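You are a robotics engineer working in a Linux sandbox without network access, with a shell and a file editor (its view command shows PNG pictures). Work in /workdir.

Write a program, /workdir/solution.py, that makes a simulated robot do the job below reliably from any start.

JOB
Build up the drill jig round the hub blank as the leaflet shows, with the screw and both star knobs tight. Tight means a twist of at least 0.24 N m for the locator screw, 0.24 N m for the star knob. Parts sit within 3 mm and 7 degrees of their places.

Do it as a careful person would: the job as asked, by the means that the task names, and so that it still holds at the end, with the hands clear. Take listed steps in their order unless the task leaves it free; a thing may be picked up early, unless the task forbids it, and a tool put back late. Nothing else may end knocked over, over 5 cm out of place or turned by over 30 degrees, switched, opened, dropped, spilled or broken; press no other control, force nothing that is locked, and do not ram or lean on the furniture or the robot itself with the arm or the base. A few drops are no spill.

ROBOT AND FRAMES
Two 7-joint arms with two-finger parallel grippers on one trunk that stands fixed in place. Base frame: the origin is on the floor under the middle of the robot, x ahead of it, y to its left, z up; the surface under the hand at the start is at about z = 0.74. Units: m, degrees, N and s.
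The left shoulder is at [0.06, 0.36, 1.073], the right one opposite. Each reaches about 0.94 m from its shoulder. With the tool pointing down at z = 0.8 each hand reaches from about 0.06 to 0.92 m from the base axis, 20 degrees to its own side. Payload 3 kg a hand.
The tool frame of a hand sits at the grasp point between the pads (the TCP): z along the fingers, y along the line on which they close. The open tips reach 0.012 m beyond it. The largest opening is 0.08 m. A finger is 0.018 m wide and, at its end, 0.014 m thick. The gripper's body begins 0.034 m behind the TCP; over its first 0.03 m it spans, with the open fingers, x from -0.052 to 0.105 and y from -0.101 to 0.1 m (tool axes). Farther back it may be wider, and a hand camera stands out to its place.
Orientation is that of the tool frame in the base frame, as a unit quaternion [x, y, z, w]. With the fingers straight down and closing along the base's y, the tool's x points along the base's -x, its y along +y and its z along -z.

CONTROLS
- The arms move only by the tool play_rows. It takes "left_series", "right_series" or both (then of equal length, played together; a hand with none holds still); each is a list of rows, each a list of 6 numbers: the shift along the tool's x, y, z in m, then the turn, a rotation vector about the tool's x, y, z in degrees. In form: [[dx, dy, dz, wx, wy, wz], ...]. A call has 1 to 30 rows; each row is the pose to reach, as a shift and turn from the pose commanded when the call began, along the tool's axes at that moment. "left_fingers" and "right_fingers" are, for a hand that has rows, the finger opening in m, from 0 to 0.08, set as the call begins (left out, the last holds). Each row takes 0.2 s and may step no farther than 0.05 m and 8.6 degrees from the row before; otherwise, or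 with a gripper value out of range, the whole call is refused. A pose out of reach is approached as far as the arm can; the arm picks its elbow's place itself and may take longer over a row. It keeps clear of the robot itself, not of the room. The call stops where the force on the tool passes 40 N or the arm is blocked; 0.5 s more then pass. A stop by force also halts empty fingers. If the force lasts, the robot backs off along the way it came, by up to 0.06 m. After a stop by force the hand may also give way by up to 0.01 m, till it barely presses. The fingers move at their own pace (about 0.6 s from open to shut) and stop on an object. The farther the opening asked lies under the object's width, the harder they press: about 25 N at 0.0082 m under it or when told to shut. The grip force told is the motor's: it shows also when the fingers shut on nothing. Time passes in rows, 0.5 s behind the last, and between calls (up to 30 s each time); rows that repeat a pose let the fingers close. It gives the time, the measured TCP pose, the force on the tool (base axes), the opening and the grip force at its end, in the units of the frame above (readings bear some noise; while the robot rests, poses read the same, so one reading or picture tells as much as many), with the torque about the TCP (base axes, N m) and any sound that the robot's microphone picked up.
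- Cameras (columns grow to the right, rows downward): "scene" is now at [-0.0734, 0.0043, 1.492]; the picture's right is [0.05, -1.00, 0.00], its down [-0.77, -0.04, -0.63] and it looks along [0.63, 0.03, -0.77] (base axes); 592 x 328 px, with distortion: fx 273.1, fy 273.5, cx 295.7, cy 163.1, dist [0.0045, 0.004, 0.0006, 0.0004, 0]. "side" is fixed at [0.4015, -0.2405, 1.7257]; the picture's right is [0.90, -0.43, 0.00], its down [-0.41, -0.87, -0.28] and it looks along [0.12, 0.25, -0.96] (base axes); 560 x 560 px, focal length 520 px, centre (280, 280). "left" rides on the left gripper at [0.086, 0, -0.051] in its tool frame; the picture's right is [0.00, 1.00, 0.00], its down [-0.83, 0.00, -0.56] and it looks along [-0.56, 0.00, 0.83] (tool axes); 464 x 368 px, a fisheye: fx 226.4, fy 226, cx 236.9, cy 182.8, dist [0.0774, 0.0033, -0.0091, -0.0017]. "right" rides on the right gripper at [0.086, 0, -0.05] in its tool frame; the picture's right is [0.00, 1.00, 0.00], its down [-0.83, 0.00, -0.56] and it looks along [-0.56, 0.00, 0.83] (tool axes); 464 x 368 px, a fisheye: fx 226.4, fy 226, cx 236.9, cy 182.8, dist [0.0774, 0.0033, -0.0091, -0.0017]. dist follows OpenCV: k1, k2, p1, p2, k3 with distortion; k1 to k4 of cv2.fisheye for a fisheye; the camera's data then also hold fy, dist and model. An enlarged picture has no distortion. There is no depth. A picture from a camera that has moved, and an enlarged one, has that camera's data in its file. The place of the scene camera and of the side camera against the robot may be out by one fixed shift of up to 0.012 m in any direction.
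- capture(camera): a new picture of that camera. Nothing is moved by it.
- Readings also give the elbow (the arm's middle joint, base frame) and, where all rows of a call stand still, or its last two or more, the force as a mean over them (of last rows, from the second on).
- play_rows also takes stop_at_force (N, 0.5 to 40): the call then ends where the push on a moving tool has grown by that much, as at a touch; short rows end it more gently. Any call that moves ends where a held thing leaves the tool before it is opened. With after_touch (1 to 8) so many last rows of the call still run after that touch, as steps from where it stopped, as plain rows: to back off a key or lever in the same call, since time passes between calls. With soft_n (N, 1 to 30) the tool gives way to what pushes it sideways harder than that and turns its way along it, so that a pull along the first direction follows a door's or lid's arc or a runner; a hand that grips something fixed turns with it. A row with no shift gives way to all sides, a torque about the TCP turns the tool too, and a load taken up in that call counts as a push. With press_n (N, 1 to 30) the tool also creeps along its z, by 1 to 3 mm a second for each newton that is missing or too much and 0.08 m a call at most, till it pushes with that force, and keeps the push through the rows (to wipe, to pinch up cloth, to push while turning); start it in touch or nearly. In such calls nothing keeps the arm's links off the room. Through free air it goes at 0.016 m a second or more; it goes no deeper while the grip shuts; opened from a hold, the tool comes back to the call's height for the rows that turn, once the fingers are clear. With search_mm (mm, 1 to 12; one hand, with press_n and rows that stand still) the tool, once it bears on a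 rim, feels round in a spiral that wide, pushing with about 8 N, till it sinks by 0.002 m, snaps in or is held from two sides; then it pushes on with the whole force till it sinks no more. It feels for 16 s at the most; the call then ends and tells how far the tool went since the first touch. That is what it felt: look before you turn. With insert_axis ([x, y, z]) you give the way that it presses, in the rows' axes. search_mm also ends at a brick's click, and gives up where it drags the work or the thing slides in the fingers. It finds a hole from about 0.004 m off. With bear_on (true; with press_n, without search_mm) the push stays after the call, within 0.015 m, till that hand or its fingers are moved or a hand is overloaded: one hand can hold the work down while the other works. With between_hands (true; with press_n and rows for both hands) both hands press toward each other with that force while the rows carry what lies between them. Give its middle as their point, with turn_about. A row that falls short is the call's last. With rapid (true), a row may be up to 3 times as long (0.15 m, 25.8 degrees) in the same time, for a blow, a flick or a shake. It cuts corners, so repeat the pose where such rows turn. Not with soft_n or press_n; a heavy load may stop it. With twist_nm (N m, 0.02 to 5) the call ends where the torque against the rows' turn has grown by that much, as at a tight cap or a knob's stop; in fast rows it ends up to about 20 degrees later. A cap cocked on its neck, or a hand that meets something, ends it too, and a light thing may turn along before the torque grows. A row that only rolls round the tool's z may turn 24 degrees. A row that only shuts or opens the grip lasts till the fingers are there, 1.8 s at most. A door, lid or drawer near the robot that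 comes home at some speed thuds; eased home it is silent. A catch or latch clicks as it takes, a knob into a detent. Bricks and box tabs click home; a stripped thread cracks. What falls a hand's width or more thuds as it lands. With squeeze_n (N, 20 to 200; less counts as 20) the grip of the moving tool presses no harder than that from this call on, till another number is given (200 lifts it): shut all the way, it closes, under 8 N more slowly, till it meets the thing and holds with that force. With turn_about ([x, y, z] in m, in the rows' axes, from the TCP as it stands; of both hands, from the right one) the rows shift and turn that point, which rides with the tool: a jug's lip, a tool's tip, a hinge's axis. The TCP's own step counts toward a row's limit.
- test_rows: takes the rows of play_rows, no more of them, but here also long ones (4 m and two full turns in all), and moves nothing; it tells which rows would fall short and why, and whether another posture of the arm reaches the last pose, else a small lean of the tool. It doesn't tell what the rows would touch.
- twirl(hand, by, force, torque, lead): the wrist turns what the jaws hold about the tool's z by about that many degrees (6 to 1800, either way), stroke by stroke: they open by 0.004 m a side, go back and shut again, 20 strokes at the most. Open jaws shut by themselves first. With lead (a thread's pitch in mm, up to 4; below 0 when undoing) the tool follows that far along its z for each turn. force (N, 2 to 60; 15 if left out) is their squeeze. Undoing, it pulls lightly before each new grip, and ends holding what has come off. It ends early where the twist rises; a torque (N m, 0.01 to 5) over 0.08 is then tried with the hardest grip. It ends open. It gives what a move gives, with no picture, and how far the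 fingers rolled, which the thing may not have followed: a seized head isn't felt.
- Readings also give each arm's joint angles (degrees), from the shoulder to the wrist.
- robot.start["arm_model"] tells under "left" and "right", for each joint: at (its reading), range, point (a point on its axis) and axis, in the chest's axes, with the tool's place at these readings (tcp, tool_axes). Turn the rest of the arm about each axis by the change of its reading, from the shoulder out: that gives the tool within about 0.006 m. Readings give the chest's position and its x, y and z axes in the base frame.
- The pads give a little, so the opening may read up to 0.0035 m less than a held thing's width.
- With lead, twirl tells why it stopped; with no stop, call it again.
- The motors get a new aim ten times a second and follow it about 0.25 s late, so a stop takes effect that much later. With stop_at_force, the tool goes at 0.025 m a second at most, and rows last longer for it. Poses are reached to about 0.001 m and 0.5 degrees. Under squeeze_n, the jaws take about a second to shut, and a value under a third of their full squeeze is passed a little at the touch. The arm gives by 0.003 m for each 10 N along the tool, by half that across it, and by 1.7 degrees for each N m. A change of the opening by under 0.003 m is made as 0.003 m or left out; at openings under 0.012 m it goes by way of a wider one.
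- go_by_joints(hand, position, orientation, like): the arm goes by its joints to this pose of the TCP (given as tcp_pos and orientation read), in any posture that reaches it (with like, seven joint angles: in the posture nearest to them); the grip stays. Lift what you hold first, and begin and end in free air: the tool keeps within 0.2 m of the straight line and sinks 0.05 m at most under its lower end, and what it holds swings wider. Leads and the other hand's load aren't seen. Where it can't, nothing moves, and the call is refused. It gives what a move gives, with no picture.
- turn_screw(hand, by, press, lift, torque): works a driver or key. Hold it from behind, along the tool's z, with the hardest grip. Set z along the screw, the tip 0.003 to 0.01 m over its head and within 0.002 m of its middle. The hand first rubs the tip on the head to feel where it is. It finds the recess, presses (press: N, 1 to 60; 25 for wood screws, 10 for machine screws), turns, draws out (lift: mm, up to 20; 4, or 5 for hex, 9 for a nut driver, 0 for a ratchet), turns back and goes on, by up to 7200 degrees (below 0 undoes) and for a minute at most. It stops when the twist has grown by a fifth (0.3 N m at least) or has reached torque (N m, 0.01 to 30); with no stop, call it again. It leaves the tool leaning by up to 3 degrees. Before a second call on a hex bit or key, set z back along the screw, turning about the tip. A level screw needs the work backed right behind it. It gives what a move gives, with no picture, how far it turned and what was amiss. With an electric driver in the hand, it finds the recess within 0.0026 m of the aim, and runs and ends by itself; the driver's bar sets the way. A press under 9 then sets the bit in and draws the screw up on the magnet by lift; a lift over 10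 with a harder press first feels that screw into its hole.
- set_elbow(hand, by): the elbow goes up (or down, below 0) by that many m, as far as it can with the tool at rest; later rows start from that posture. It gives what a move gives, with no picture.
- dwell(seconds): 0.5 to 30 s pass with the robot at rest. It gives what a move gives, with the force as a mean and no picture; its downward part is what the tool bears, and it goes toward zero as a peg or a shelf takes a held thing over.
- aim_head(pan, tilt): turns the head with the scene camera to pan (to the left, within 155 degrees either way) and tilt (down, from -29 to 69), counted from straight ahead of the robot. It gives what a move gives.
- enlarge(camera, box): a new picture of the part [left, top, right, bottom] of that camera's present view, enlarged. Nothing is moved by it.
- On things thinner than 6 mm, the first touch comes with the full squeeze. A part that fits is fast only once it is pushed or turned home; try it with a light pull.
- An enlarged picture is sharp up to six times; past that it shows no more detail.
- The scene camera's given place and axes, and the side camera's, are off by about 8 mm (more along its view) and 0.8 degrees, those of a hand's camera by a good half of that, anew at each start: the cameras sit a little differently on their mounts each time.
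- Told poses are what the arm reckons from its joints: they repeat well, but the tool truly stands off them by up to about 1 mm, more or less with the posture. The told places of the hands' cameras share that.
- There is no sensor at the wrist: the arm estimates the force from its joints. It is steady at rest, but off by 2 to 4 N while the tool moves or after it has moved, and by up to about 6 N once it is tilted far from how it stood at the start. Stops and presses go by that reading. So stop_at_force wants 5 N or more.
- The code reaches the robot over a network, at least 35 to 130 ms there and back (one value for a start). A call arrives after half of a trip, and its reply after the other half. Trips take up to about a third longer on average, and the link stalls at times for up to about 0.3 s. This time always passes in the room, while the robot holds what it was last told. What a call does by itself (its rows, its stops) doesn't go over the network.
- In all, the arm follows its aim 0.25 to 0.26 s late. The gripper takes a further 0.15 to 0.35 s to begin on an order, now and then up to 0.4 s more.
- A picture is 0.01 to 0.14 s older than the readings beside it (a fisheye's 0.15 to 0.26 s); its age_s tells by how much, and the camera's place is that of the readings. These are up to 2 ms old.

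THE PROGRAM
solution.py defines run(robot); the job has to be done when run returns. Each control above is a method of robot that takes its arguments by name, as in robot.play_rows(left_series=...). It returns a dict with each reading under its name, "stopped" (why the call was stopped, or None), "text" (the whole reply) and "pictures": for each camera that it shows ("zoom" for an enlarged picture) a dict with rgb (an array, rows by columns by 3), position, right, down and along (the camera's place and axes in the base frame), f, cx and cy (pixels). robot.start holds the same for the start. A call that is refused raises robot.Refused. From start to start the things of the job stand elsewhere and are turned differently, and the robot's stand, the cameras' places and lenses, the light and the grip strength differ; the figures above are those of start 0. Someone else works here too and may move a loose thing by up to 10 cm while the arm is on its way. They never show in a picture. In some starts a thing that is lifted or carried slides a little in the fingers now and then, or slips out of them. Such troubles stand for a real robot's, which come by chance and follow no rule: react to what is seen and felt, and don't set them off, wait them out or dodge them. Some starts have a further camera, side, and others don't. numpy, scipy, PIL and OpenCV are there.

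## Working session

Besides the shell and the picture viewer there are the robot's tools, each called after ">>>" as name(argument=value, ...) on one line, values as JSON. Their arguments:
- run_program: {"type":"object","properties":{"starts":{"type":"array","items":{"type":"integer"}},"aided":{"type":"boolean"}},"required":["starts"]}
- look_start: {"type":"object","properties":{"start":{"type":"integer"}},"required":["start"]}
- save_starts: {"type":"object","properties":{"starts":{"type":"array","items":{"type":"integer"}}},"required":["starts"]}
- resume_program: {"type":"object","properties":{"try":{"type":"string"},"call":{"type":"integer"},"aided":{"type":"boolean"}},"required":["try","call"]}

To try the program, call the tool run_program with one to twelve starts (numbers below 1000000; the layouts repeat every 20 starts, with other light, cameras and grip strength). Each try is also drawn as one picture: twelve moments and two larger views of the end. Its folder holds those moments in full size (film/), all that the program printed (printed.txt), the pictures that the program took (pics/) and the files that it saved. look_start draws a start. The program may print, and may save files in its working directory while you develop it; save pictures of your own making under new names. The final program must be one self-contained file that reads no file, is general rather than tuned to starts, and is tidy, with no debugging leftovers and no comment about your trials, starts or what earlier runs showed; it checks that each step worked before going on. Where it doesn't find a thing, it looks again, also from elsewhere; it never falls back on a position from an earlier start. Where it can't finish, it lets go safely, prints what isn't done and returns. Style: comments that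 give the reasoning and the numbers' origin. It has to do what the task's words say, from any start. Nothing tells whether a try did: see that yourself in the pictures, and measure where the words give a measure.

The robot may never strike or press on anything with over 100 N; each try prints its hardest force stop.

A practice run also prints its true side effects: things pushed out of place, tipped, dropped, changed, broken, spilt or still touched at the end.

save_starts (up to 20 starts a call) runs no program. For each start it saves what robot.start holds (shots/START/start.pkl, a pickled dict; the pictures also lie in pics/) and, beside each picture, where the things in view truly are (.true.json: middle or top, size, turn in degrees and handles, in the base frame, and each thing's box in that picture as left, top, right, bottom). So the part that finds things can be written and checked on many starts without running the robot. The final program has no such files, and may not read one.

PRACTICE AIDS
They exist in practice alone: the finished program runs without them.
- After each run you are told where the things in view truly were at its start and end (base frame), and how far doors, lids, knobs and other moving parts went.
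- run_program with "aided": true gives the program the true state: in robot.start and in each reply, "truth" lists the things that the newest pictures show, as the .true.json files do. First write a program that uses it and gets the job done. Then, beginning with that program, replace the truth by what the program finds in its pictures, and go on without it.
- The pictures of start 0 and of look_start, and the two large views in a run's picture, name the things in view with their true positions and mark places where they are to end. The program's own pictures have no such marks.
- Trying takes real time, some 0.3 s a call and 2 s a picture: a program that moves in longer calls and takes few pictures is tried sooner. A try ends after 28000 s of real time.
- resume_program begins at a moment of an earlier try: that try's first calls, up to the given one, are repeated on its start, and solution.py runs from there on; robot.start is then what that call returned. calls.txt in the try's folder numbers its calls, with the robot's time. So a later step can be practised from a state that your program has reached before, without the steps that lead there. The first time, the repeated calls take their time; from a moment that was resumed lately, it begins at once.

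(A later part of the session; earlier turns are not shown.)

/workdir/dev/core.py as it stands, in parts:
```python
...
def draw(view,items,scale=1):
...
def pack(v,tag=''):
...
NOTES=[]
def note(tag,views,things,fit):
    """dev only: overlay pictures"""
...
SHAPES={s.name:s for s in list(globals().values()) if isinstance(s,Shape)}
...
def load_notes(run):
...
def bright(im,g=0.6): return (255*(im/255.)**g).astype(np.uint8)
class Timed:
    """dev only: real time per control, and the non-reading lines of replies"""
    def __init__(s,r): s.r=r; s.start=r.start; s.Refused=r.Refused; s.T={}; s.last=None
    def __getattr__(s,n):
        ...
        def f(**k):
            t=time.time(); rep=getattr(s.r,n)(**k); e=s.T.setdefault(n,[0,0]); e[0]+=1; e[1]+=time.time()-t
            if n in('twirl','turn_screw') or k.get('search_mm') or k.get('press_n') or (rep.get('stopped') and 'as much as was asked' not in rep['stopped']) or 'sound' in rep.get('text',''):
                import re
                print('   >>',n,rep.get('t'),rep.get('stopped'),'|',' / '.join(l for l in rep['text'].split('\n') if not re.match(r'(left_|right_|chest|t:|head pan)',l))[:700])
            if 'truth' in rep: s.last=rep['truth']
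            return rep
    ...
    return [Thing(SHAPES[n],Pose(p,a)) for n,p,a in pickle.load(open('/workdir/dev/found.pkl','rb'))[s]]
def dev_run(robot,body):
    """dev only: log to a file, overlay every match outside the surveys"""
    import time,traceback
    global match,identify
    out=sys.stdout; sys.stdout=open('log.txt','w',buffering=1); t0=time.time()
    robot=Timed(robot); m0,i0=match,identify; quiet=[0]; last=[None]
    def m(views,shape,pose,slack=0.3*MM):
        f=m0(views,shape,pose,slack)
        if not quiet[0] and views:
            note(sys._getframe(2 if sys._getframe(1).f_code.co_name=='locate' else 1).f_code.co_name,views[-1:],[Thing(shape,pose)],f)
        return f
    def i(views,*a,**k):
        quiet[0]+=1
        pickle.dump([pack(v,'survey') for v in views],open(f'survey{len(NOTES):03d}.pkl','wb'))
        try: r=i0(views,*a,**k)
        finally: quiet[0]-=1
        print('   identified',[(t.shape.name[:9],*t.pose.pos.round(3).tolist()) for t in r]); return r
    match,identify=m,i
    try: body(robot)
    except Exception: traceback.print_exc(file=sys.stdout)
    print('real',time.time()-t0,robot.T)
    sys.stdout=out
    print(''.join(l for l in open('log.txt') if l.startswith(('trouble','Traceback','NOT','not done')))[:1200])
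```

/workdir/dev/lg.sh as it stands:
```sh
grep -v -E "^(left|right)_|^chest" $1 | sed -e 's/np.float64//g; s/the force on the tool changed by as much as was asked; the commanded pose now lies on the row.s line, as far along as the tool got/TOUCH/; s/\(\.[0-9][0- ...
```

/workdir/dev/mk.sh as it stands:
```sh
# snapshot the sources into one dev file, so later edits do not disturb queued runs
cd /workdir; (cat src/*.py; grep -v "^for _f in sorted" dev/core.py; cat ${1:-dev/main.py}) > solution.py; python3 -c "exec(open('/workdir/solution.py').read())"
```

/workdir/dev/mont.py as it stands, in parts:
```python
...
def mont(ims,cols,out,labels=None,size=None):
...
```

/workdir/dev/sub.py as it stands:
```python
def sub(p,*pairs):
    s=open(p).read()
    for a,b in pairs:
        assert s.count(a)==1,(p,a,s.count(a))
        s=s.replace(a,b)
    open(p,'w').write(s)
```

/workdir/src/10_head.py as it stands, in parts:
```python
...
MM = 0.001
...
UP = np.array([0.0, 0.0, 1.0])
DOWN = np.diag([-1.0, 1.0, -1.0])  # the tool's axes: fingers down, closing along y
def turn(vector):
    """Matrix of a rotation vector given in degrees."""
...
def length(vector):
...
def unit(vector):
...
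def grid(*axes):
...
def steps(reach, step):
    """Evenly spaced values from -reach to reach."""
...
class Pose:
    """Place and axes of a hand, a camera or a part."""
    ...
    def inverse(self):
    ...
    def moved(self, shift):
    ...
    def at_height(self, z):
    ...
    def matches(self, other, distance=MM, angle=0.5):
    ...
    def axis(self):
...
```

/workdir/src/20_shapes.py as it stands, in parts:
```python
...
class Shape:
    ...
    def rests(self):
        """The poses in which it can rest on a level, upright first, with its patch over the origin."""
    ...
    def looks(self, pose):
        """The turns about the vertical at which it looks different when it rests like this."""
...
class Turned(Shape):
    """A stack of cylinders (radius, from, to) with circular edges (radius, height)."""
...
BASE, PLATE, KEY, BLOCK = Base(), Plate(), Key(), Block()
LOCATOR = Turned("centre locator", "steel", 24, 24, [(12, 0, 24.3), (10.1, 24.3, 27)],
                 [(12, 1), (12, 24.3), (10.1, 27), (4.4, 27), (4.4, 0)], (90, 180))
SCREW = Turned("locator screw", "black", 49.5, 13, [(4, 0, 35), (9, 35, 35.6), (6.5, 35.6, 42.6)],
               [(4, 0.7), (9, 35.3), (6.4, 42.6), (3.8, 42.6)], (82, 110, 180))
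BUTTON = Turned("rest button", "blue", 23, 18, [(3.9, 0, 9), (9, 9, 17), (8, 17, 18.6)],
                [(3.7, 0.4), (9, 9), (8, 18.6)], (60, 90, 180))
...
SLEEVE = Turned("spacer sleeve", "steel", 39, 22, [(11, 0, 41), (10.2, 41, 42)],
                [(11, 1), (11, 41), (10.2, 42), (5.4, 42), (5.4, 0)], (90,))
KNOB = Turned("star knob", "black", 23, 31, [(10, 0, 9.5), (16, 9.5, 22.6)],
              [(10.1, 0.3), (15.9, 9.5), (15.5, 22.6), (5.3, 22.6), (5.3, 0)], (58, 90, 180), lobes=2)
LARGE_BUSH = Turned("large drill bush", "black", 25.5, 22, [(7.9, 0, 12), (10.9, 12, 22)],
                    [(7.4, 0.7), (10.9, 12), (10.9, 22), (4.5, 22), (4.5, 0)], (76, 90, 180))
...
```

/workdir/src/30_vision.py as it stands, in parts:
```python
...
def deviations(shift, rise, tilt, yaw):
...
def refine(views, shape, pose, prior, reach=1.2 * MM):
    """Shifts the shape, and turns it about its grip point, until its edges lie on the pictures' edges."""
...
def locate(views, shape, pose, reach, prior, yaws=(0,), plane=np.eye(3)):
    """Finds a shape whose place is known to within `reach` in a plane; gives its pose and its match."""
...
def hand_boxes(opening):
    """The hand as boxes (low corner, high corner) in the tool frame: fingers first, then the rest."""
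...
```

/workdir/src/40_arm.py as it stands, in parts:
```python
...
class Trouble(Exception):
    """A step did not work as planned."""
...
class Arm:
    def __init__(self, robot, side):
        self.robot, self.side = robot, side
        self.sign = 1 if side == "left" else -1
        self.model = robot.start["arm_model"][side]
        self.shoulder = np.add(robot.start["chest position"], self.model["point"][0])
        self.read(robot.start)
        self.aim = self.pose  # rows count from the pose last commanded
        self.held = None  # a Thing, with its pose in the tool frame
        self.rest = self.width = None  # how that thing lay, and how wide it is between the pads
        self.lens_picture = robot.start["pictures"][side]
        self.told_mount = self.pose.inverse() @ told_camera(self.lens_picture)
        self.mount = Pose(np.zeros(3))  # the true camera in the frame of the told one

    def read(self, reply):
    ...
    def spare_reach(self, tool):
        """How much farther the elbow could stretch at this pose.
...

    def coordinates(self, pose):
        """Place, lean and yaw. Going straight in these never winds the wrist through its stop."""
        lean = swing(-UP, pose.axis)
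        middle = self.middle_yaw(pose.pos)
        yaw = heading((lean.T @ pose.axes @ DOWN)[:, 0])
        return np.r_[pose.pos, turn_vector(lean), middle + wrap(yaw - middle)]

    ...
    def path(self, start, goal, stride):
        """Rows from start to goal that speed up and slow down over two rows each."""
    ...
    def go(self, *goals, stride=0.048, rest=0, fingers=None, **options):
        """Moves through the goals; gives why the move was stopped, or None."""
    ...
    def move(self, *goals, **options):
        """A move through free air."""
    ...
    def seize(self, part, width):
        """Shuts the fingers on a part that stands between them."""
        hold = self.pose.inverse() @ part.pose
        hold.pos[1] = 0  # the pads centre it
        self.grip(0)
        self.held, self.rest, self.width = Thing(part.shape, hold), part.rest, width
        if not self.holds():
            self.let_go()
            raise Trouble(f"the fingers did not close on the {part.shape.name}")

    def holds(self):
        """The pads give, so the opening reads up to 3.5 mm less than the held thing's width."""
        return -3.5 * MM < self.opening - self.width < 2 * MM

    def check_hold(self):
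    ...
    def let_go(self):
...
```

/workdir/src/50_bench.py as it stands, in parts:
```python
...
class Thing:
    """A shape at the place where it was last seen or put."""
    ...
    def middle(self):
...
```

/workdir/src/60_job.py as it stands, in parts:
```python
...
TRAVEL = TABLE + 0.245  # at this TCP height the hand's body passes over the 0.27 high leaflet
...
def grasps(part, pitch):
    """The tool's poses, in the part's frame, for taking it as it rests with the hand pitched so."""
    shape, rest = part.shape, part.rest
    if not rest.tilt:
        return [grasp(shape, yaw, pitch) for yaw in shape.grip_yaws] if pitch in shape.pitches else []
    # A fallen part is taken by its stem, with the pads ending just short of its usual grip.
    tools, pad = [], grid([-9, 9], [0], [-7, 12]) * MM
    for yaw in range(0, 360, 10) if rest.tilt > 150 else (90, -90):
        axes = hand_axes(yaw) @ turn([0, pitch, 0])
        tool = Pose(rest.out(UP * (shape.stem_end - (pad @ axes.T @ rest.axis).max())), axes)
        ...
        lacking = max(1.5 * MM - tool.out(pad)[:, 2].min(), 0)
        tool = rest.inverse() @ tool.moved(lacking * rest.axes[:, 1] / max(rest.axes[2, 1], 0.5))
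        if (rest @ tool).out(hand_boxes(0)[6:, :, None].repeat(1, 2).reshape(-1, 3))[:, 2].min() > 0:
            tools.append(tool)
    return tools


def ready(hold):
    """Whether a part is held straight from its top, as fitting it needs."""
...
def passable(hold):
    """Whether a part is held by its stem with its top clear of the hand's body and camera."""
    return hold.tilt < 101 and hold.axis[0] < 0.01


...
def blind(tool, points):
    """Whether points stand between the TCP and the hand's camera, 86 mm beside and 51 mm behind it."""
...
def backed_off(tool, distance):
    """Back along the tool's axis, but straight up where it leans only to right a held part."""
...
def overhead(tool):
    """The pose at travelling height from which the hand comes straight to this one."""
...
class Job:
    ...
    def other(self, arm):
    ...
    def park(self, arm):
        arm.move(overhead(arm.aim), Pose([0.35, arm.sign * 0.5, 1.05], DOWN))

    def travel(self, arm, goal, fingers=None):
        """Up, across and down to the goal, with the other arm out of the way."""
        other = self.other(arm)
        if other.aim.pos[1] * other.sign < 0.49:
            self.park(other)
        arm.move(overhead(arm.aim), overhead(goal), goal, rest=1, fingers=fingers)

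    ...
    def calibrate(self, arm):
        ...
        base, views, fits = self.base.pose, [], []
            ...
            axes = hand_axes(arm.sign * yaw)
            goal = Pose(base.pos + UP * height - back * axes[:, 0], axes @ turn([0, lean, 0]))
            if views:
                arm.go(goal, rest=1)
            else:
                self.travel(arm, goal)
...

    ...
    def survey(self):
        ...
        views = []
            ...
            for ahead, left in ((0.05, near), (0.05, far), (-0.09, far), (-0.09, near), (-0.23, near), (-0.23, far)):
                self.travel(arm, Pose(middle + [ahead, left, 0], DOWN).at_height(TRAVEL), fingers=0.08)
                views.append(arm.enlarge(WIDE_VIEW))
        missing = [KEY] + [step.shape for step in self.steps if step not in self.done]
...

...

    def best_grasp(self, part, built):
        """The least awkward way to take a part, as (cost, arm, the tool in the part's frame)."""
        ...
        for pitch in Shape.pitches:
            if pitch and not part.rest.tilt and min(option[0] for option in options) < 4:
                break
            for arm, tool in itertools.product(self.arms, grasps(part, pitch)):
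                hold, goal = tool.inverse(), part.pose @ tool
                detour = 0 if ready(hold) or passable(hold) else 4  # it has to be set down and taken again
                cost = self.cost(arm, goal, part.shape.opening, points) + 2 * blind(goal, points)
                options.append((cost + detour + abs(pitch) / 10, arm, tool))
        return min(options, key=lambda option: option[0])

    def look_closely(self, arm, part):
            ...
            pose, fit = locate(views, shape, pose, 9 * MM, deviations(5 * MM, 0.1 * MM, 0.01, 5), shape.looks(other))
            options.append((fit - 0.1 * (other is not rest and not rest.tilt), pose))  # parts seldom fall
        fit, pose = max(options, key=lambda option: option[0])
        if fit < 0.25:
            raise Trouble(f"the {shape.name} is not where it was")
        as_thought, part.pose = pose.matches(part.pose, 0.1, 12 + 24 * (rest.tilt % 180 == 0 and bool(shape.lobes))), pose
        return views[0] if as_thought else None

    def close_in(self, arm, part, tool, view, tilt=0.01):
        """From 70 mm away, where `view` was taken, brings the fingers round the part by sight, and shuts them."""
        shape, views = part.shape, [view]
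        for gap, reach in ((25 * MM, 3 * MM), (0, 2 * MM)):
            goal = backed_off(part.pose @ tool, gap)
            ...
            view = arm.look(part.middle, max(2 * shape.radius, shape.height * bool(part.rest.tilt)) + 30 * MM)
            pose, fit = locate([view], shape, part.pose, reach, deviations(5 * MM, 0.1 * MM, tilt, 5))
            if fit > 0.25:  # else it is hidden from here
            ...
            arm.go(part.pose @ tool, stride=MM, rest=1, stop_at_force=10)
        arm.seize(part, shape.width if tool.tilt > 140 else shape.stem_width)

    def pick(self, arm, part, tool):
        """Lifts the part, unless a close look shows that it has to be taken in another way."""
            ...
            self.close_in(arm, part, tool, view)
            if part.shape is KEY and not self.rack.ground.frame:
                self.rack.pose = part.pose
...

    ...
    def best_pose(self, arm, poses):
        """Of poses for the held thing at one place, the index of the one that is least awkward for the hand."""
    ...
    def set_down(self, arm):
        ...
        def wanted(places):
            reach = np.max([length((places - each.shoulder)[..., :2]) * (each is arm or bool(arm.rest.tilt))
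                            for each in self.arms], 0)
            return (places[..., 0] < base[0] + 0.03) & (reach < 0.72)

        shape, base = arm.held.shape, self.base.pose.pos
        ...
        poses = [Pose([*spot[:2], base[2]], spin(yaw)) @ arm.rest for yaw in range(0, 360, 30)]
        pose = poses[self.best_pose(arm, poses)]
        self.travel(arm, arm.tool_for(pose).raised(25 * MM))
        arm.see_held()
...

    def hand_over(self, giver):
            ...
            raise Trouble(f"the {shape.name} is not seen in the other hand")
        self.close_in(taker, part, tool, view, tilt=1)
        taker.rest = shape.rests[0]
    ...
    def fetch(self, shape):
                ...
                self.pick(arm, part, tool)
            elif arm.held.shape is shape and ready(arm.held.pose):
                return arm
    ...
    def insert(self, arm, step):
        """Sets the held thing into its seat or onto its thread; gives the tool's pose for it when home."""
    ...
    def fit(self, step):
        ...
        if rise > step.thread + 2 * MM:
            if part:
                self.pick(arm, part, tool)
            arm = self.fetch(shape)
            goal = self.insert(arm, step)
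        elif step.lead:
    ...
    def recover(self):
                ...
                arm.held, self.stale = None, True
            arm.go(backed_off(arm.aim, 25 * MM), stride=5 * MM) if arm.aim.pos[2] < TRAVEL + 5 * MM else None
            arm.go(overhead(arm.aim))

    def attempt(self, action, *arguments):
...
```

```bash
cd /workdir && python3 - <<'E'
import sys; sys.path.insert(0,'dev')
from sub import sub
sub('src/40_arm.py',
("        self.rest = self.width = None  # how that thing lay, and how wide it is between the pads\n","        self.rest = None  # how that thing lay\n"),
('''        self.held, self.rest, self.width = Thing(part.shape, hold), part.rest, width
        if not self.holds():
            self.let_go()
            raise Trouble(f"the fingers did not close on the {part.shape.name}")

    def holds(self):
        """The pads give, so the opening reads up to 3.5 mm less than the held thing's width."""
        return -3.5 * MM < self.opening - self.width < 2 * MM
''','''        self.held, self.rest = Thing(part.shape, hold), part.rest
        if not -3.5 * MM < self.opening - width < 2 * MM:  # the pads give by up to 3.5 mm
            self.let_go()
            raise Trouble(f"the fingers did not close on the {part.shape.name}")

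    def holds(self):
        return self.opening > 2.5 * MM
'''),
('''    def coordinates(self, pose):''','''    def within_reach(self, tool):
        """The pose, drawn towards the shoulder as far as it has to be."""
        lacking = max(20 * MM - self.spare_reach(tool), 0)
        return tool.moved(lacking * unit((self.shoulder - tool.pos) * [1, 1, 0]))

    @property
    def parked(self):
        return self.aim.matches(self.parking, 20 * MM, 10)

    def coordinates(self, pose):'''),
('''        self.read(robot.start)
''','''        self.parking = Pose([0.35, self.sign * 0.5, 1.05], DOWN)  # clear of the work and of the other arm
        self.read(robot.start)
'''))
sub('src/60_job.py',
('''    tools, pad = [], grid([-9, 9], [0], [-7, 12]) * MM
''','''    tools, pad = [], grid([-9, 9], [0], [-7, 12]) * MM
    body = np.vstack([grid(*box.T) for box in hand_boxes(0)[6:]])
'''),
('''        tool = rest.inverse() @ tool.moved(lacking * rest.axes[:, 1] / max(rest.axes[2, 1], 0.5))
        if (rest @ tool).out(hand_boxes(0)[6:, :, None].repeat(1, 2).reshape(-1, 3))[:, 2].min() > 0:
            tools.append(tool)
''','''        tool = tool.moved(lacking * rest.axes[:, 1] / max(rest.axes[2, 1], 0.5))
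        if tool.out(body)[:, 2].min() > 3 * MM:
            tools.append(rest.inverse() @ tool)
'''),
("return hold.tilt < 101 and hold.axis[0] < 0.01","return hold.tilt < 96 and hold.axis[0] < 0.1"),
("        arm.move(overhead(arm.aim), Pose([0.35, arm.sign * 0.5, 1.05], DOWN))\n","        if not arm.parked:\n            arm.move(overhead(arm.aim), arm.parking)\n"),
('''        other = self.other(arm)
        if other.aim.pos[1] * other.sign < 0.49:
            self.park(other)
''','''        self.park(self.other(arm))
'''),
('''            goal = Pose(base.pos + UP * height - back * axes[:, 0], axes @ turn([0, lean, 0]))
            if views:
                arm.go(goal, rest=1)
''','''            goal = arm.within_reach(Pose(base.pos + UP * height - back * axes[:, 0], axes @ turn([0, lean, 0])))
            if views:
                arm.move(goal, rest=1)
'''),
('''                self.travel(arm, Pose(middle + [ahead, left, 0], DOWN).at_height(TRAVEL), fingers=0.08)
''','''                self.travel(arm, arm.within_reach(overhead(Pose(middle + [ahead, left, 0], DOWN))), fingers=0.08)
'''),
('''    def best_grasp(self, part, built):''','''    def can_fit(self, arm, shape):
        """Whether the arm reaches the seat that the next part of this shape goes to."""
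        step = next((step for step in self.steps[len(self.done):] if step.shape is shape), self.base)
        return arm.spare_reach(overhead(Pose(step.pose.pos, DOWN))) > 15 * MM

    def best_grasp(self, part, built):'''),
('''            if pitch and not part.rest.tilt and min(option[0] for option in options) < 4:
                break
''','''            if min(option[0] for option in options) < 4:
                break
'''),
('''                detour = 0 if ready(hold) or passable(hold) else 4  # it has to be set down and taken again
                cost = self.cost(arm, goal, part.shape.opening, points) + 2 * blind(goal, points)
                options.append((cost + detour + abs(pitch) / 10, arm, tool))
''','''                # Unless it can be fitted or handed over like this, it has to be set down and taken again.
                direct = ready(hold) and self.can_fit(arm, part.shape) or passable(hold)
                cost = self.cost(arm, goal, part.shape.opening, points) + 2 * blind(goal, points)
                options.append((cost + 4 * (not direct) + abs(pitch) / 10, arm, tool))
'''),
('''            options.append((fit - 0.1 * (other is not rest and not rest.tilt), pose))  # parts seldom fall
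''','''            options.append((fit - (other is not rest) * (0.03 if rest.tilt else 0.1), pose))  # parts seldom fall
'''),
('''        as_thought, part.pose = pose.matches(part.pose, 0.1, 12 + 24 * (rest.tilt % 180 == 0 and bool(shape.lobes))), pose
''','''        as_thought, part.pose = pose.matches(part.pose, 0.1, 12), pose
'''),
('''    def close_in(self, arm, part, tool, view, tilt=0.01):
        """From 70 mm away, where `view` was taken, brings the fingers round the part by sight, and shuts them."""
        shape, views = part.shape, [view]
''','''    def close_in(self, arm, part, tool, view, in_air=False):
        """From 70 mm away, where `view` was taken, brings the fingers round the part by sight, and shuts them."""
        shape, views = part.shape, [view]
        rise, tilt, plane = (3 * MM, 1, part.pose.axes) if in_air else (0.1 * MM, 0.01, np.eye(3))
'''),
("deviations(5 * MM, 0.1 * MM, tilt, 5))","deviations(5 * MM, rise, tilt, 5), plane=plane)"),
("        arm.seize(part, shape.width if tool.tilt > 140 else shape.stem_width)","        arm.seize(part, shape.width if in_air or not part.rest.tilt else shape.stem_width)"),
("if part.shape is KEY and not self.rack.ground.frame:","if part.shape is KEY and not part.rest.tilt:"),
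('''            reach = np.max([length((places - each.shoulder)[..., :2]) * (each is arm or bool(arm.rest.tilt))
                            for each in self.arms], 0)
            return (places[..., 0] < base[0] + 0.03) & (reach < 0.72)
''','''            return (places[..., 0] < base[0] + 0.03) & (length((places - arm.shoulder)[..., :2]) < 0.72)
'''),
('''        pose = poses[self.best_pose(arm, poses)]
''','''        if arm.rest.tilt:  # turned so that it can be taken for handing over
            poses = [pose for pose in poses if self.best_grasp(Thing(shape, pose), self.done)[0] < 4] or poses
        pose = poses[self.best_pose(arm, poses)]
'''),
("self.close_in(taker, part, tool, view, tilt=1)","self.close_in(taker, part, tool, view, in_air=True)"),
("            elif arm.held.shape is shape and ready(arm.held.pose):","            elif arm.held.shape is shape and ready(arm.held.pose) and self.can_fit(arm, shape):"),
('''            if part:
                self.pick(arm, part, tool)
''','''            if part:
                self.loose.append(part)
                self.pick(arm, part, tool)
'''),
('''            arm.go(backed_off(arm.aim, 25 * MM), stride=5 * MM) if arm.aim.pos[2] < TRAVEL + 5 * MM else None
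            arm.go(overhead(arm.aim))
''','''            if not arm.parked:
                arm.go(backed_off(arm.aim, 25 * MM), stride=5 * MM)
                arm.go(overhead(arm.aim))
'''))
s=open('dev/core.py').read()
a=s.index("def dev_run(")
s=s[:a]+'''class Pk(pickle.Pickler):
    def persistent_id(s,o):
        if isinstance(o,type) and globals().get(o.__name__) is o and o.__module__==Pose.__module__: return ('c',o.__name__)
        if isinstance(o,Shape): return ('s',o.name)
        if isinstance(o,Timed): return ('r',)
def load_job(path,robot):
    class U(pickle.Unpickler):
        def persistent_load(s,p): return globals()[p[1]] if p[0]=='c' else SHAPES[p[1]] if p[0]=='s' else robot
    return U(open(path,'rb')).load()
def dev_run(robot,body):
    """dev only: log to a file, overlay every match outside the surveys"""
    import time,traceback,os
    global match,identify
    out=sys.stdout; sys.stdout=open('log.txt','w',buffering=1); t0=time.time()
    robot=Timed(robot); m0,i0=match,identify; quiet=[0]; last=[None]
    def m(views,shape,pose,slack=0.3*MM):
        f=m0(views,shape,pose,slack)
        if not quiet[0] and views:
            note(sys._getframe(2 if sys._getframe(1).f_code.co_name=='locate' else 1).f_code.co_name,views[-1:],[Thing(shape,pose)],f)
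        return f
    def i(views,missing,*a,**k):
        quiet[0]+=1
        pickle.dump([pack(v,'survey') for v in views],open(f'survey{len(NOTES):03d}.pkl','wb'))
        try: r=i0(views,missing,*a,**k)
        finally: quiet[0]-=1
        print(f'   identified {len(r)} of {len(missing)}',[(t.shape.name[:9],*t.middle.round(3).tolist(),round(t.pose.tilt)) for t in r]); return r
    match,identify=m,i
    def trace(cls,name,before=None,after=None):
        f0=getattr(cls,name)
        def f(*a,**k):
            if before: before(*a,**k)
            r=f0(*a,**k)
            if after: after(r,*a,**k)
            return r
        f.__name__=name
        setattr(cls,name,f)
    def at(job,action,*a):
        n=sum(v[0] for v in robot.T.values()); print('==',action.__name__,*[x.shape.name for x in a if hasattr(x,'shape')],'call',n,'t',robot.t)
        os.makedirs('state',exist_ok=True); Pk(open(f'state/{n:03d}.pkl','wb')).dump(job)
    trace(Job,'attempt',at)
    trace(Job,'pick',lambda j,arm,part,tool:print(f'   pick {arm.side} {part.shape.name} at {part.middle} tilt {part.pose.tilt:.0f} hand {arm.coordinates(part.pose@tool)[3:].round()} cost {j.best_grasp(part,j.done)[0]:.1f}'))
    trace(Job,'set_down',lambda j,arm:print('   set down',arm.held.shape.name),lambda r,j,arm:print('   set down at',j.loose[-1].pose.pos))
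    trace(Job,'hand_over',lambda j,arm:print('   hand over',arm.held.shape.name),lambda r,j,arm:print('   handed over',[a.joints for a in j.arms]))
    trace(Job,'calibrate',None,lambda r,j,arm:print('   calibrated',arm.side,r))
    trace(Job,'lower',None,lambda r,j,arm,goal,e:print('   down',(arm.pose.pos-goal.pos)/MM,arm.force))
    trace(Job,'screw_down',None,lambda r,j,arm,s,goal:print('   turned to',(arm.pose.pos-goal.pos)/MM))
    trace(Job,'inspect',None,lambda r,j,arm,s:print('   seat',r and (r.pose.pos-s.pose.pos)/MM))
    trace(Arm,'search',lambda a:print('   search from',a.pose.pos))
    trace(Arm,'seize',None,lambda r,a,p,w:print('   seized',a.held.pose.pos/MM,round(a.held.pose.tilt,1),a.opening))
    trace(Arm,'see_held',None,lambda r,a:print('   held',a.held.pose.pos/MM,round(a.held.pose.tilt,1),a.opening))
    try: body(robot)
    except Exception: traceback.print_exc(file=sys.stdout)
    print('real',time.time()-t0,robot.T)
    sys.stdout=out
    print(''.join(l for l in open('log.txt') if l.startswith(('trouble','Traceback','NOT','not done','Not done','Trying')))[:1200])
'''
s=s.replace("s.T={}; s.last=None","s.T={}; s.last=None; s.t=0")
s=s.replace("            if 'truth' in rep: s.last=rep['truth']","            s.t=rep.get('t',s.t)\n            if 'truth' in rep: s.last=rep['truth']")
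s=s.replace("or 'sound' in rep.get('text','')","or 'sound' in rep.get('text','') or 'short' in rep.get('text','') or 'reach' in rep.get('text','')")
open('dev/core.py','w').write(s)
E
cat > /tmp/t.py <<'E'
exec(open('/workdir/dev/core.py').read())
import time
# offline: grasps of fallen parts, see_held, look_closely, inspect on the pictures of run 010
for sh in (BUTTON,SCREW,KNOB,LARGE_BUSH,SLEEVE,LOCATOR,KEY):
    for rest in sh.rests[1:]:
        out=[]
        for pitch in Shape.pitches:
            G=grasps(Thing(sh,rest),pitch)
            out+=[(pitch,round(g.tilt),(g.pos/MM).round(0)[1:].tolist()) for g in G if passable(g.inverse())][:1]
        print(sh.name,round(rest.tilt),out)
class FA:
    def __init__(s,v): s.v=v; s.pose=v.tool
    def look(s,*a): return s.v
for run in ('010_start200','010_start201','010_start205','010_start216'):
    N=load_notes(run); res=[]
    for k,v in enumerate(N):
        if v.tag=='pick' and N[k-1].tag!='pick':
            sh,p=v.things[0]; fits=[]
            spot=p.pos; t=time.time()
            for o in sh.rests:
                fits.append(round(locate([v],sh,p if o is sh.rests[0] else o.moved(spot),9*MM,deviations(5*MM,0.1*MM,0.01,5),sh.looks(o))[1],2))
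            res.append((sh.name[:9],fits,round(time.time()-t,1)))
    print(str(res).replace('np.float64',''))
E
python3 /tmp/t.py
```

```text
rest button 60 [(-30, 90, [16.0, -2.0])]
rest button 90 [(0, 90, [5.0, -2.0]), (-10, 80, [6.0, -4.0]), (-20, 70, [7.0, -6.0]), (-30, 60, [7.0, -7.0])]
rest button 180 [(0, 0, [0.0, -5.0]), (10, 10, [0.0, -6.0]), (20, 20, [0.0, -7.0]), (30, 30, [-0.0, -8.0])]
locator screw 82 [(-10, 88, [8.0, 24.0]), (-20, 78, [9.0, 22.0]), (-30, 68, [10.0, 20.0])]
locator screw 110 [(0, 70, [0.0, 20.0]), (10, 80, [2.0, 22.0]), (-10, 60, [1.0, 19.0]), (20, 90, [4.0, 24.0]), (-20, 50, [2.0, 18.0]), (-30, 40, [2.0, 18.0])]
locator screw 180 [(0, 0, [0.0, 21.0]), (10, 10, [0.0, 20.0]), (20, 20, [0.0, 19.0]), (30, 30, [0.0, 18.0])]
star knob 58 [(-30, 92, [10.0, -2.0])]
star knob 90 [(0, 90, [0.0, -2.0]), (-10, 80, [0.0, -3.0]), (-20, 70, [0.0, -5.0]), (-30, 60, [0.0, -6.0])]
star knob 180 [(0, 0, [-0.0, -4.0]), (10, 10, [0.0, -6.0]), (20, 20, [-0.0, -7.0]), (30, 30, [0.0, -7.0])]
large drill bush 76 [(-10, 94, [7.0, 1.0]), (-20, 84, [8.0, -0.0]), (-30, 74, [9.0, -2.0])]
large drill bush 90 [(0, 90, [3.0, 1.0]), (-10, 80, [4.0, -1.0]), (-20, 70, [5.0, -3.0]), (-30, 60, [5.0, -4.0])]
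large drill bush 180 [(0, 0, [0.0, -2.0]), (10, 10, [0.0, -3.0]), (20, 20, [0.0, -4.0]), (30, 30, [-0.0, -5.0])]
spacer sleeve 90 [(0, 90, [2.0, 14.0]), (-10, 80, [4.0, 13.0]), (-20, 70, [5.0, 11.0]), (-30, 60, [5.0, 10.0])]
centre locator 90 [(0, 90, [1.0, -1.0]), (-10, 80, [3.0, -2.0]), (-20, 70, [4.0, -4.0]), (-30, 60, [4.0, -5.0])]
centre locator 180 [(0, 0, [0.0, -3.0]), (10, 10, [-0.0, -5.0]), (20, 20, [0.0, -6.0]), (30, 30, [0.0, -6.0])]
hex key 87 [(0, 93, [7.0, 69.0]), (-10, 83, [9.0, 68.0]), (-20, 73, [10.0, 66.0]), (-30, 63, [10.0, 65.0])]
[('centre lo', [(0.7), (0.3), (0.51)], 0.2), ('locator s', [(0.74), (0.18), (0.29), (0.15)], 0.2), ('hex key', [(0.78), (0.22)], 0.2), ('rest butt', [(0.7), (0.44), (0.34), (0.39)], 0.2), ('rest butt', [(0.81), (0.45), (0.29), (0.43)], 0.2), ('rest butt', [(0.8), (0.46), (0.3), (0.33)], 0.2), ('hub blank', [(0.73)], 0.1), ('spacer sl', [(0.55), (0.28)], 0.1), ('spacer sl', [(0.6), (0.28)], 0.1), ('bush plat', [(0.92)], 0.2), ('star knob', [(0.4), (0.2), (0.15), (0.24)], 0.2), ('star knob', [(0.43), (0.21), (0.13), (0.21)], 0.2), ('large dri', [(0.61), (0.31), (0.27), (0.28)], 0.2), ('large dri', [(0.67), (0.23), (0.1), (0.38)], 0.2), ('large dri', [(0.73), (0.32), (0.33), (0.31)], 0.2), ('small dri', [(0.79), (0.26), (0.24), (0.27)], 0.2), ('small dri', [(0.78), (0.24), (0.26), (0.29)], 0.2)]
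[('large dri', [(0.73), (0.31), (0.32), (0.27)], 0.2), ('centre lo', [(0.69), (0.29), (0.47)], 0.1), ('locator s', [(0.87), (0.31), (0.29), (0.24)], 0.2), ('hex key', [(0.62), (0.32)], 0.2), ('rest butt', [(0.84), (0.47), (0.32), (0.44)], 0.1), ('rest butt', [(0.82), (0.44), (0.3), (0.43)], 0.1), ('rest butt', [(0.79), (0.45), (0.28), (0.46)], 0.2), ('hub blank', [(0.72)], 0.0), ('spacer sl', [(0.62), (0.23)], 0.1), ('spacer sl', [(0.69), (0.3)], 0.1), ('spacer sl', [(0.5), (0.16)], 0.1), ('spacer sl', [(0.55), (0.23)], 0.1), ('bush plat', [(0.91)], 0.2), ('star knob', [(0.4), (0.2), (0.17), (0.16)], 0.2), ('star knob', [(0.38), (0.2), (0.09), (0.16)], 0.2), ('large dri', [(0.7), (0.29), (0.18), (0.31)], 0.2), ('large dri', [(0.62), (0.16), (0.14), (0.27)], 0.2)]
[('centre lo', [(0.68), (0.34), (0.45)], 0.1), ('locator s', [(0.74), (0.26), (0.24), (0.27)], 0.2), ('hex key', [(0.62), (0.35)], 0.2), ('rest butt', [(0.68), (0.41), (0.33), (0.29)], 0.1), ('rest butt', [(0.78), (0.37), (0.33), (0.42)], 0.2), ('rest butt', [(0.64), (0.33), (0.22), (0.29)], 0.2), ('hub blank', [(0.7)], 0.0), ('spacer sl', [(0.53), (0.27)], 0.1), ('spacer sl', [(0.54), (0.2)], 0.1), ('bush plat', [(0.9)], 0.2), ('star knob', [(0.37), (0.21), (0.13), (0.21)], 0.2), ('star knob', [(0.34), (0.1), (0.18), (0.21)], 0.2), ('large dri', [(0.69), (0.28), (0.36), (0.27)], 0.2), ('large dri', [(0.72), (0.27), (0.29), (0.33)], 0.2), ('small dri', [(0.76), (0.26), (0.22), (0.24)], 0.1), ('small dri', [(0.75), (0.29), (0.26), (0.27)], 0.2)]
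[('centre lo', [(0.67), (0.3), (0.47)], 0.1), ('locator s', [(0.84), (0.22), (0.25), (0.27)], 0.2), ('hex key', [(0.53), (0.28)], 0.2), ('rest butt', [(0.79), (0.45), (0.27), (0.44)], 0.1), ('rest butt', [(0.74), (0.4), (0.28), (0.46)], 0.1), ('rest butt', [(0.8), (0.42), (0.28), (0.44)], 0.1), ('hub blank', [(0.73)], 0.0), ('spacer sl', [(0.64), (0.34)], 0.1), ('spacer sl', [(0.57), (0.13)], 0.1), ('spacer sl', [(0.54), (0.22)], 0.1), ('spacer sl', [(0.65), (0.3)], 0.1), ('bush plat', [(0.92)], 0.2), ('star knob', [(0.38), (0.19), (0.13), (0.18)], 0.3), ('star knob', [(0.68), (0.13), (0.14), (0.41)], 0.2)]
```

```bash
cd /workdir && cat > /tmp/t.py <<'E'
exec(open('/workdir/dev/core.py').read())
G=[]
for run in ('010_start200','010_start201','010_start205','010_start216'):
    N=load_notes(run)
    for k,v in enumerate(N):
        if v.tag=='pick' and N[k-1].tag!='pick' and v.things[0].shape is KNOB:
            vs=[w for w in N[k:k+3] if w.tag=='pick']
            p=locate(vs[:1],KNOB,v.things[0].pose,3*MM,deviations(5*MM,0.1*MM,0.01,5),KNOB.search_yaws)[0]
            G.append([vs,refine(vs,KNOB,p,deviations(3*MM,3*MM,0.01,3))])
def mk(x):
    return Turned("star knob","black",23,31,[(10,0,9.5),(16,9.5,22.6)],[(x[0],x[1]),(x[2],x[3]),(x[4],x[5]),(x[6],22.6),(5.3,0)],lobes=x[7])
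def sc(x,re=False):
    K=mk(x); t=[]
    for g in G:
        if re: g[1]=refine(g[0],K,g[1],deviations(3*MM,3*MM,0.01,3))
        t+=[match([v],K,g[1]) for v in g[0]]
    return np.mean(t),t
x=np.array([10.1,0.3,15.9,9.5,15.5,22.6,5.3,2.0]); best=sc(x)[0]; print(best)
for it in range(4):
    for i in range(len(x)):
        for d in (1.2,-1.2,0.6,-0.6,0.25,-0.25,0.1,-0.1):
            y=x.copy(); y[i]+=d
            s=sc(y)[0]
            if s>best+0.002: best,x=s,y
    best,t=sc(x,True); print(best,x)
print(np.round(t,2))
K=mk(x); ims=[bright(draw(v,[(K,g[1])])) for g in G[:4] for v in g[0]]
mont(ims,4,'/tmp/m.png',size=400)
E
python3 /tmp/t.py
```

```text
0.3538612033982541
0.4484414438042982 [ 9.85  0.3  15.65  9.5  15.5  22.6   6.5   1.75]
0.5203206524233047 [ 8.65  0.3  15.9   9.5  15.25 22.85  6.5   1.5 ]
0.5534813591024005 [ 8.65  0.3  16.15  9.5  15.1  22.85  6.5   1.5 ]
0.5534875558755532 [ 8.65  0.3  16.15  9.5  15.1  22.85  6.5   1.5 ]
[ 0.58 -0.    0.    0.71  0.7   0.64  0.57  0.56  0.55  0.61  0.53  0.58  0.71  0.59  0.48  0.3   0.6   0.5   0.72  0.75  0.69  0.85  0.53]
```

View /tmp/m.png

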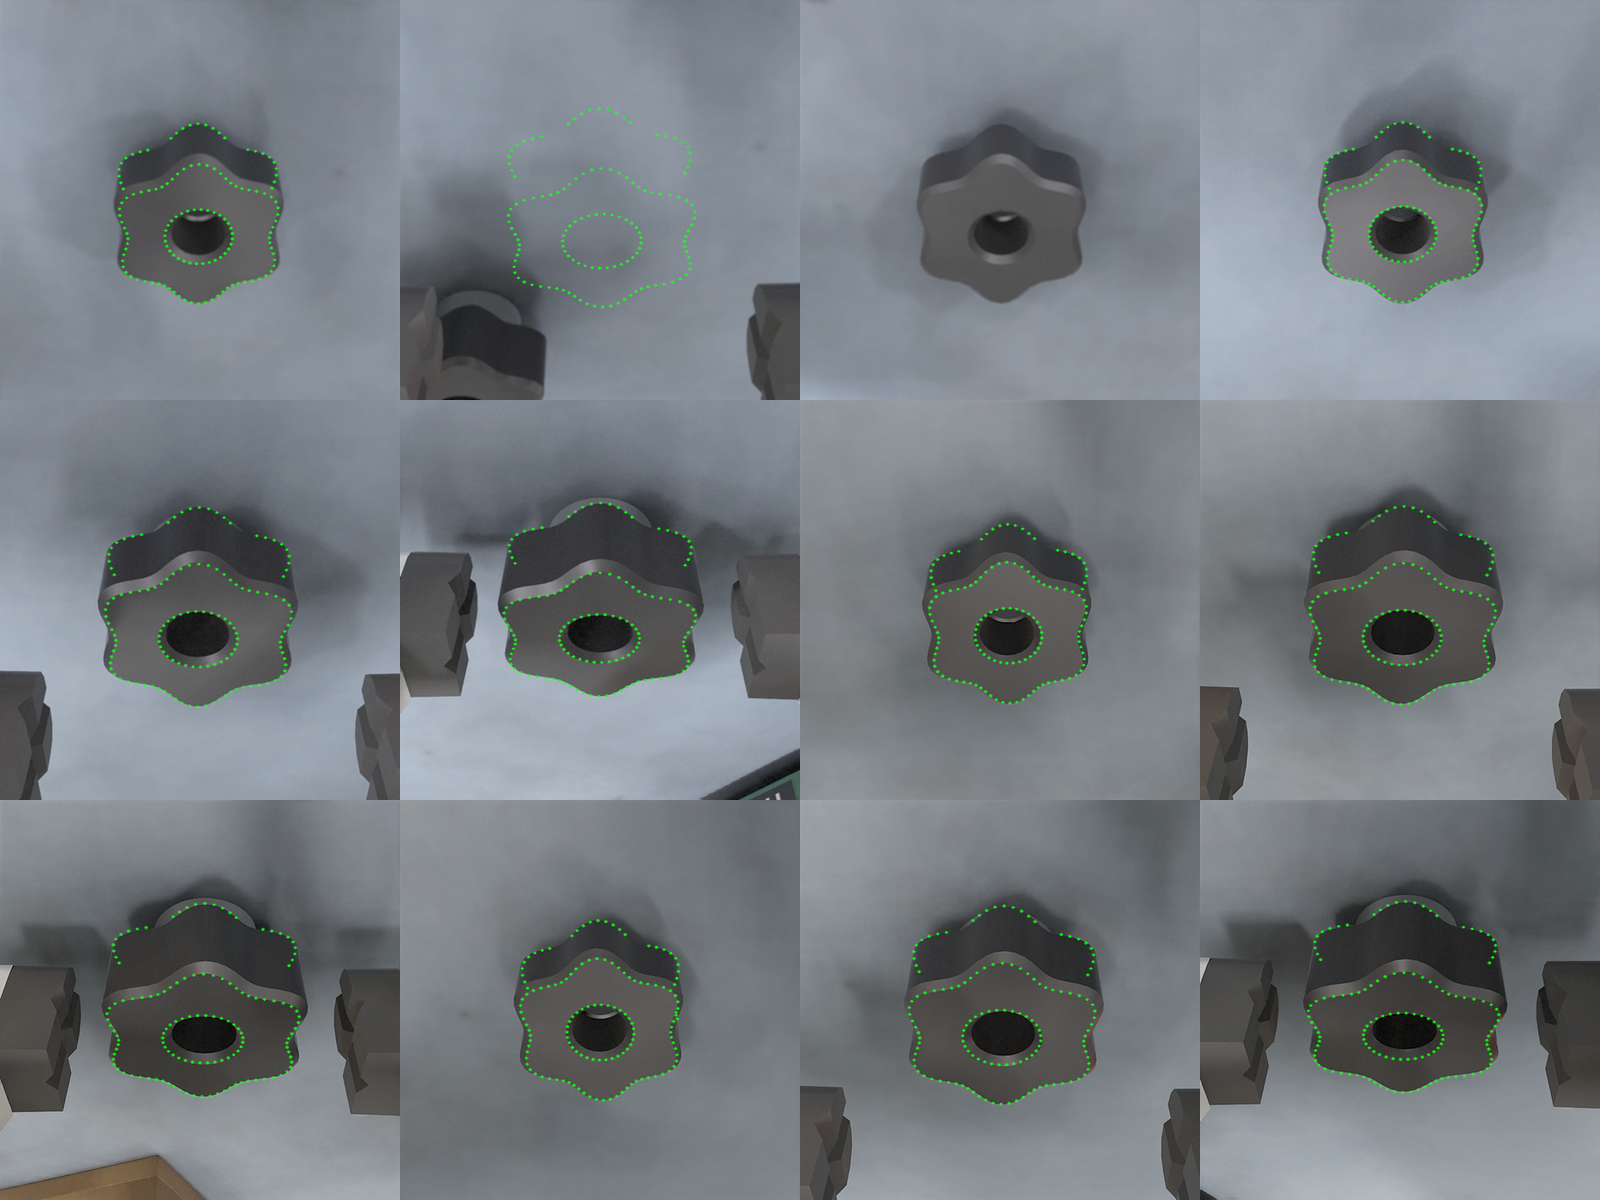

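```bash
cd /workdir && python3 - <<'E'
s=open('/tmp/t.py').read()
s=s.replace("G.append(","if match(vs[1:2],KNOB,v.things[0].pose,1*MM)>0.1: G.append(")
s=s.replace("[(x[0],x[1]),(x[2],x[3]),(x[4],x[5]),(x[6],22.6),(5.3,0)],lobes=x[7])","[(10.1,x[0]),(x[1],x[2]),(x[1],x[3]),(x[4],22.6),(x[5],22.6),(5.3,0)],lobes=x[6])")
s=s.replace("x=np.array([10.1,0.3,15.9,9.5,15.5,22.6,5.3,2.0])","x=np.array([0.3,16.15,9.5,21.5,15.1,6.5,1.6])")
s=s.replace("(1.2,-1.2,0.6,-0.6,","(").replace("G[:4]","G[1:5:2]").replace("mont(ims,4","mont(ims,3")
open('/tmp/t.py','w').write(s)
E
python3 /tmp/t.py
```

```text
0.5296323496625044
0.622140363747208 [ 0.3  16.25  9.75 21.5  15.2   6.5   1.6 ]
0.6341640350225927 [ 0.3  16.25  9.75 21.4  15.1   6.5   1.6 ]
0.6341676162195226 [ 0.3  16.25  9.75 21.4  15.1   6.5   1.6 ]
0.6341576974654164 [ 0.3  16.25  9.75 21.4  15.1   6.5   1.6 ]
[0.71 0.71 0.69 0.54 0.63 0.64 0.57 0.6  0.66 0.7  0.64 0.6  0.26 0.63 0.6  0.71 0.72 0.71 0.85 0.52]
```

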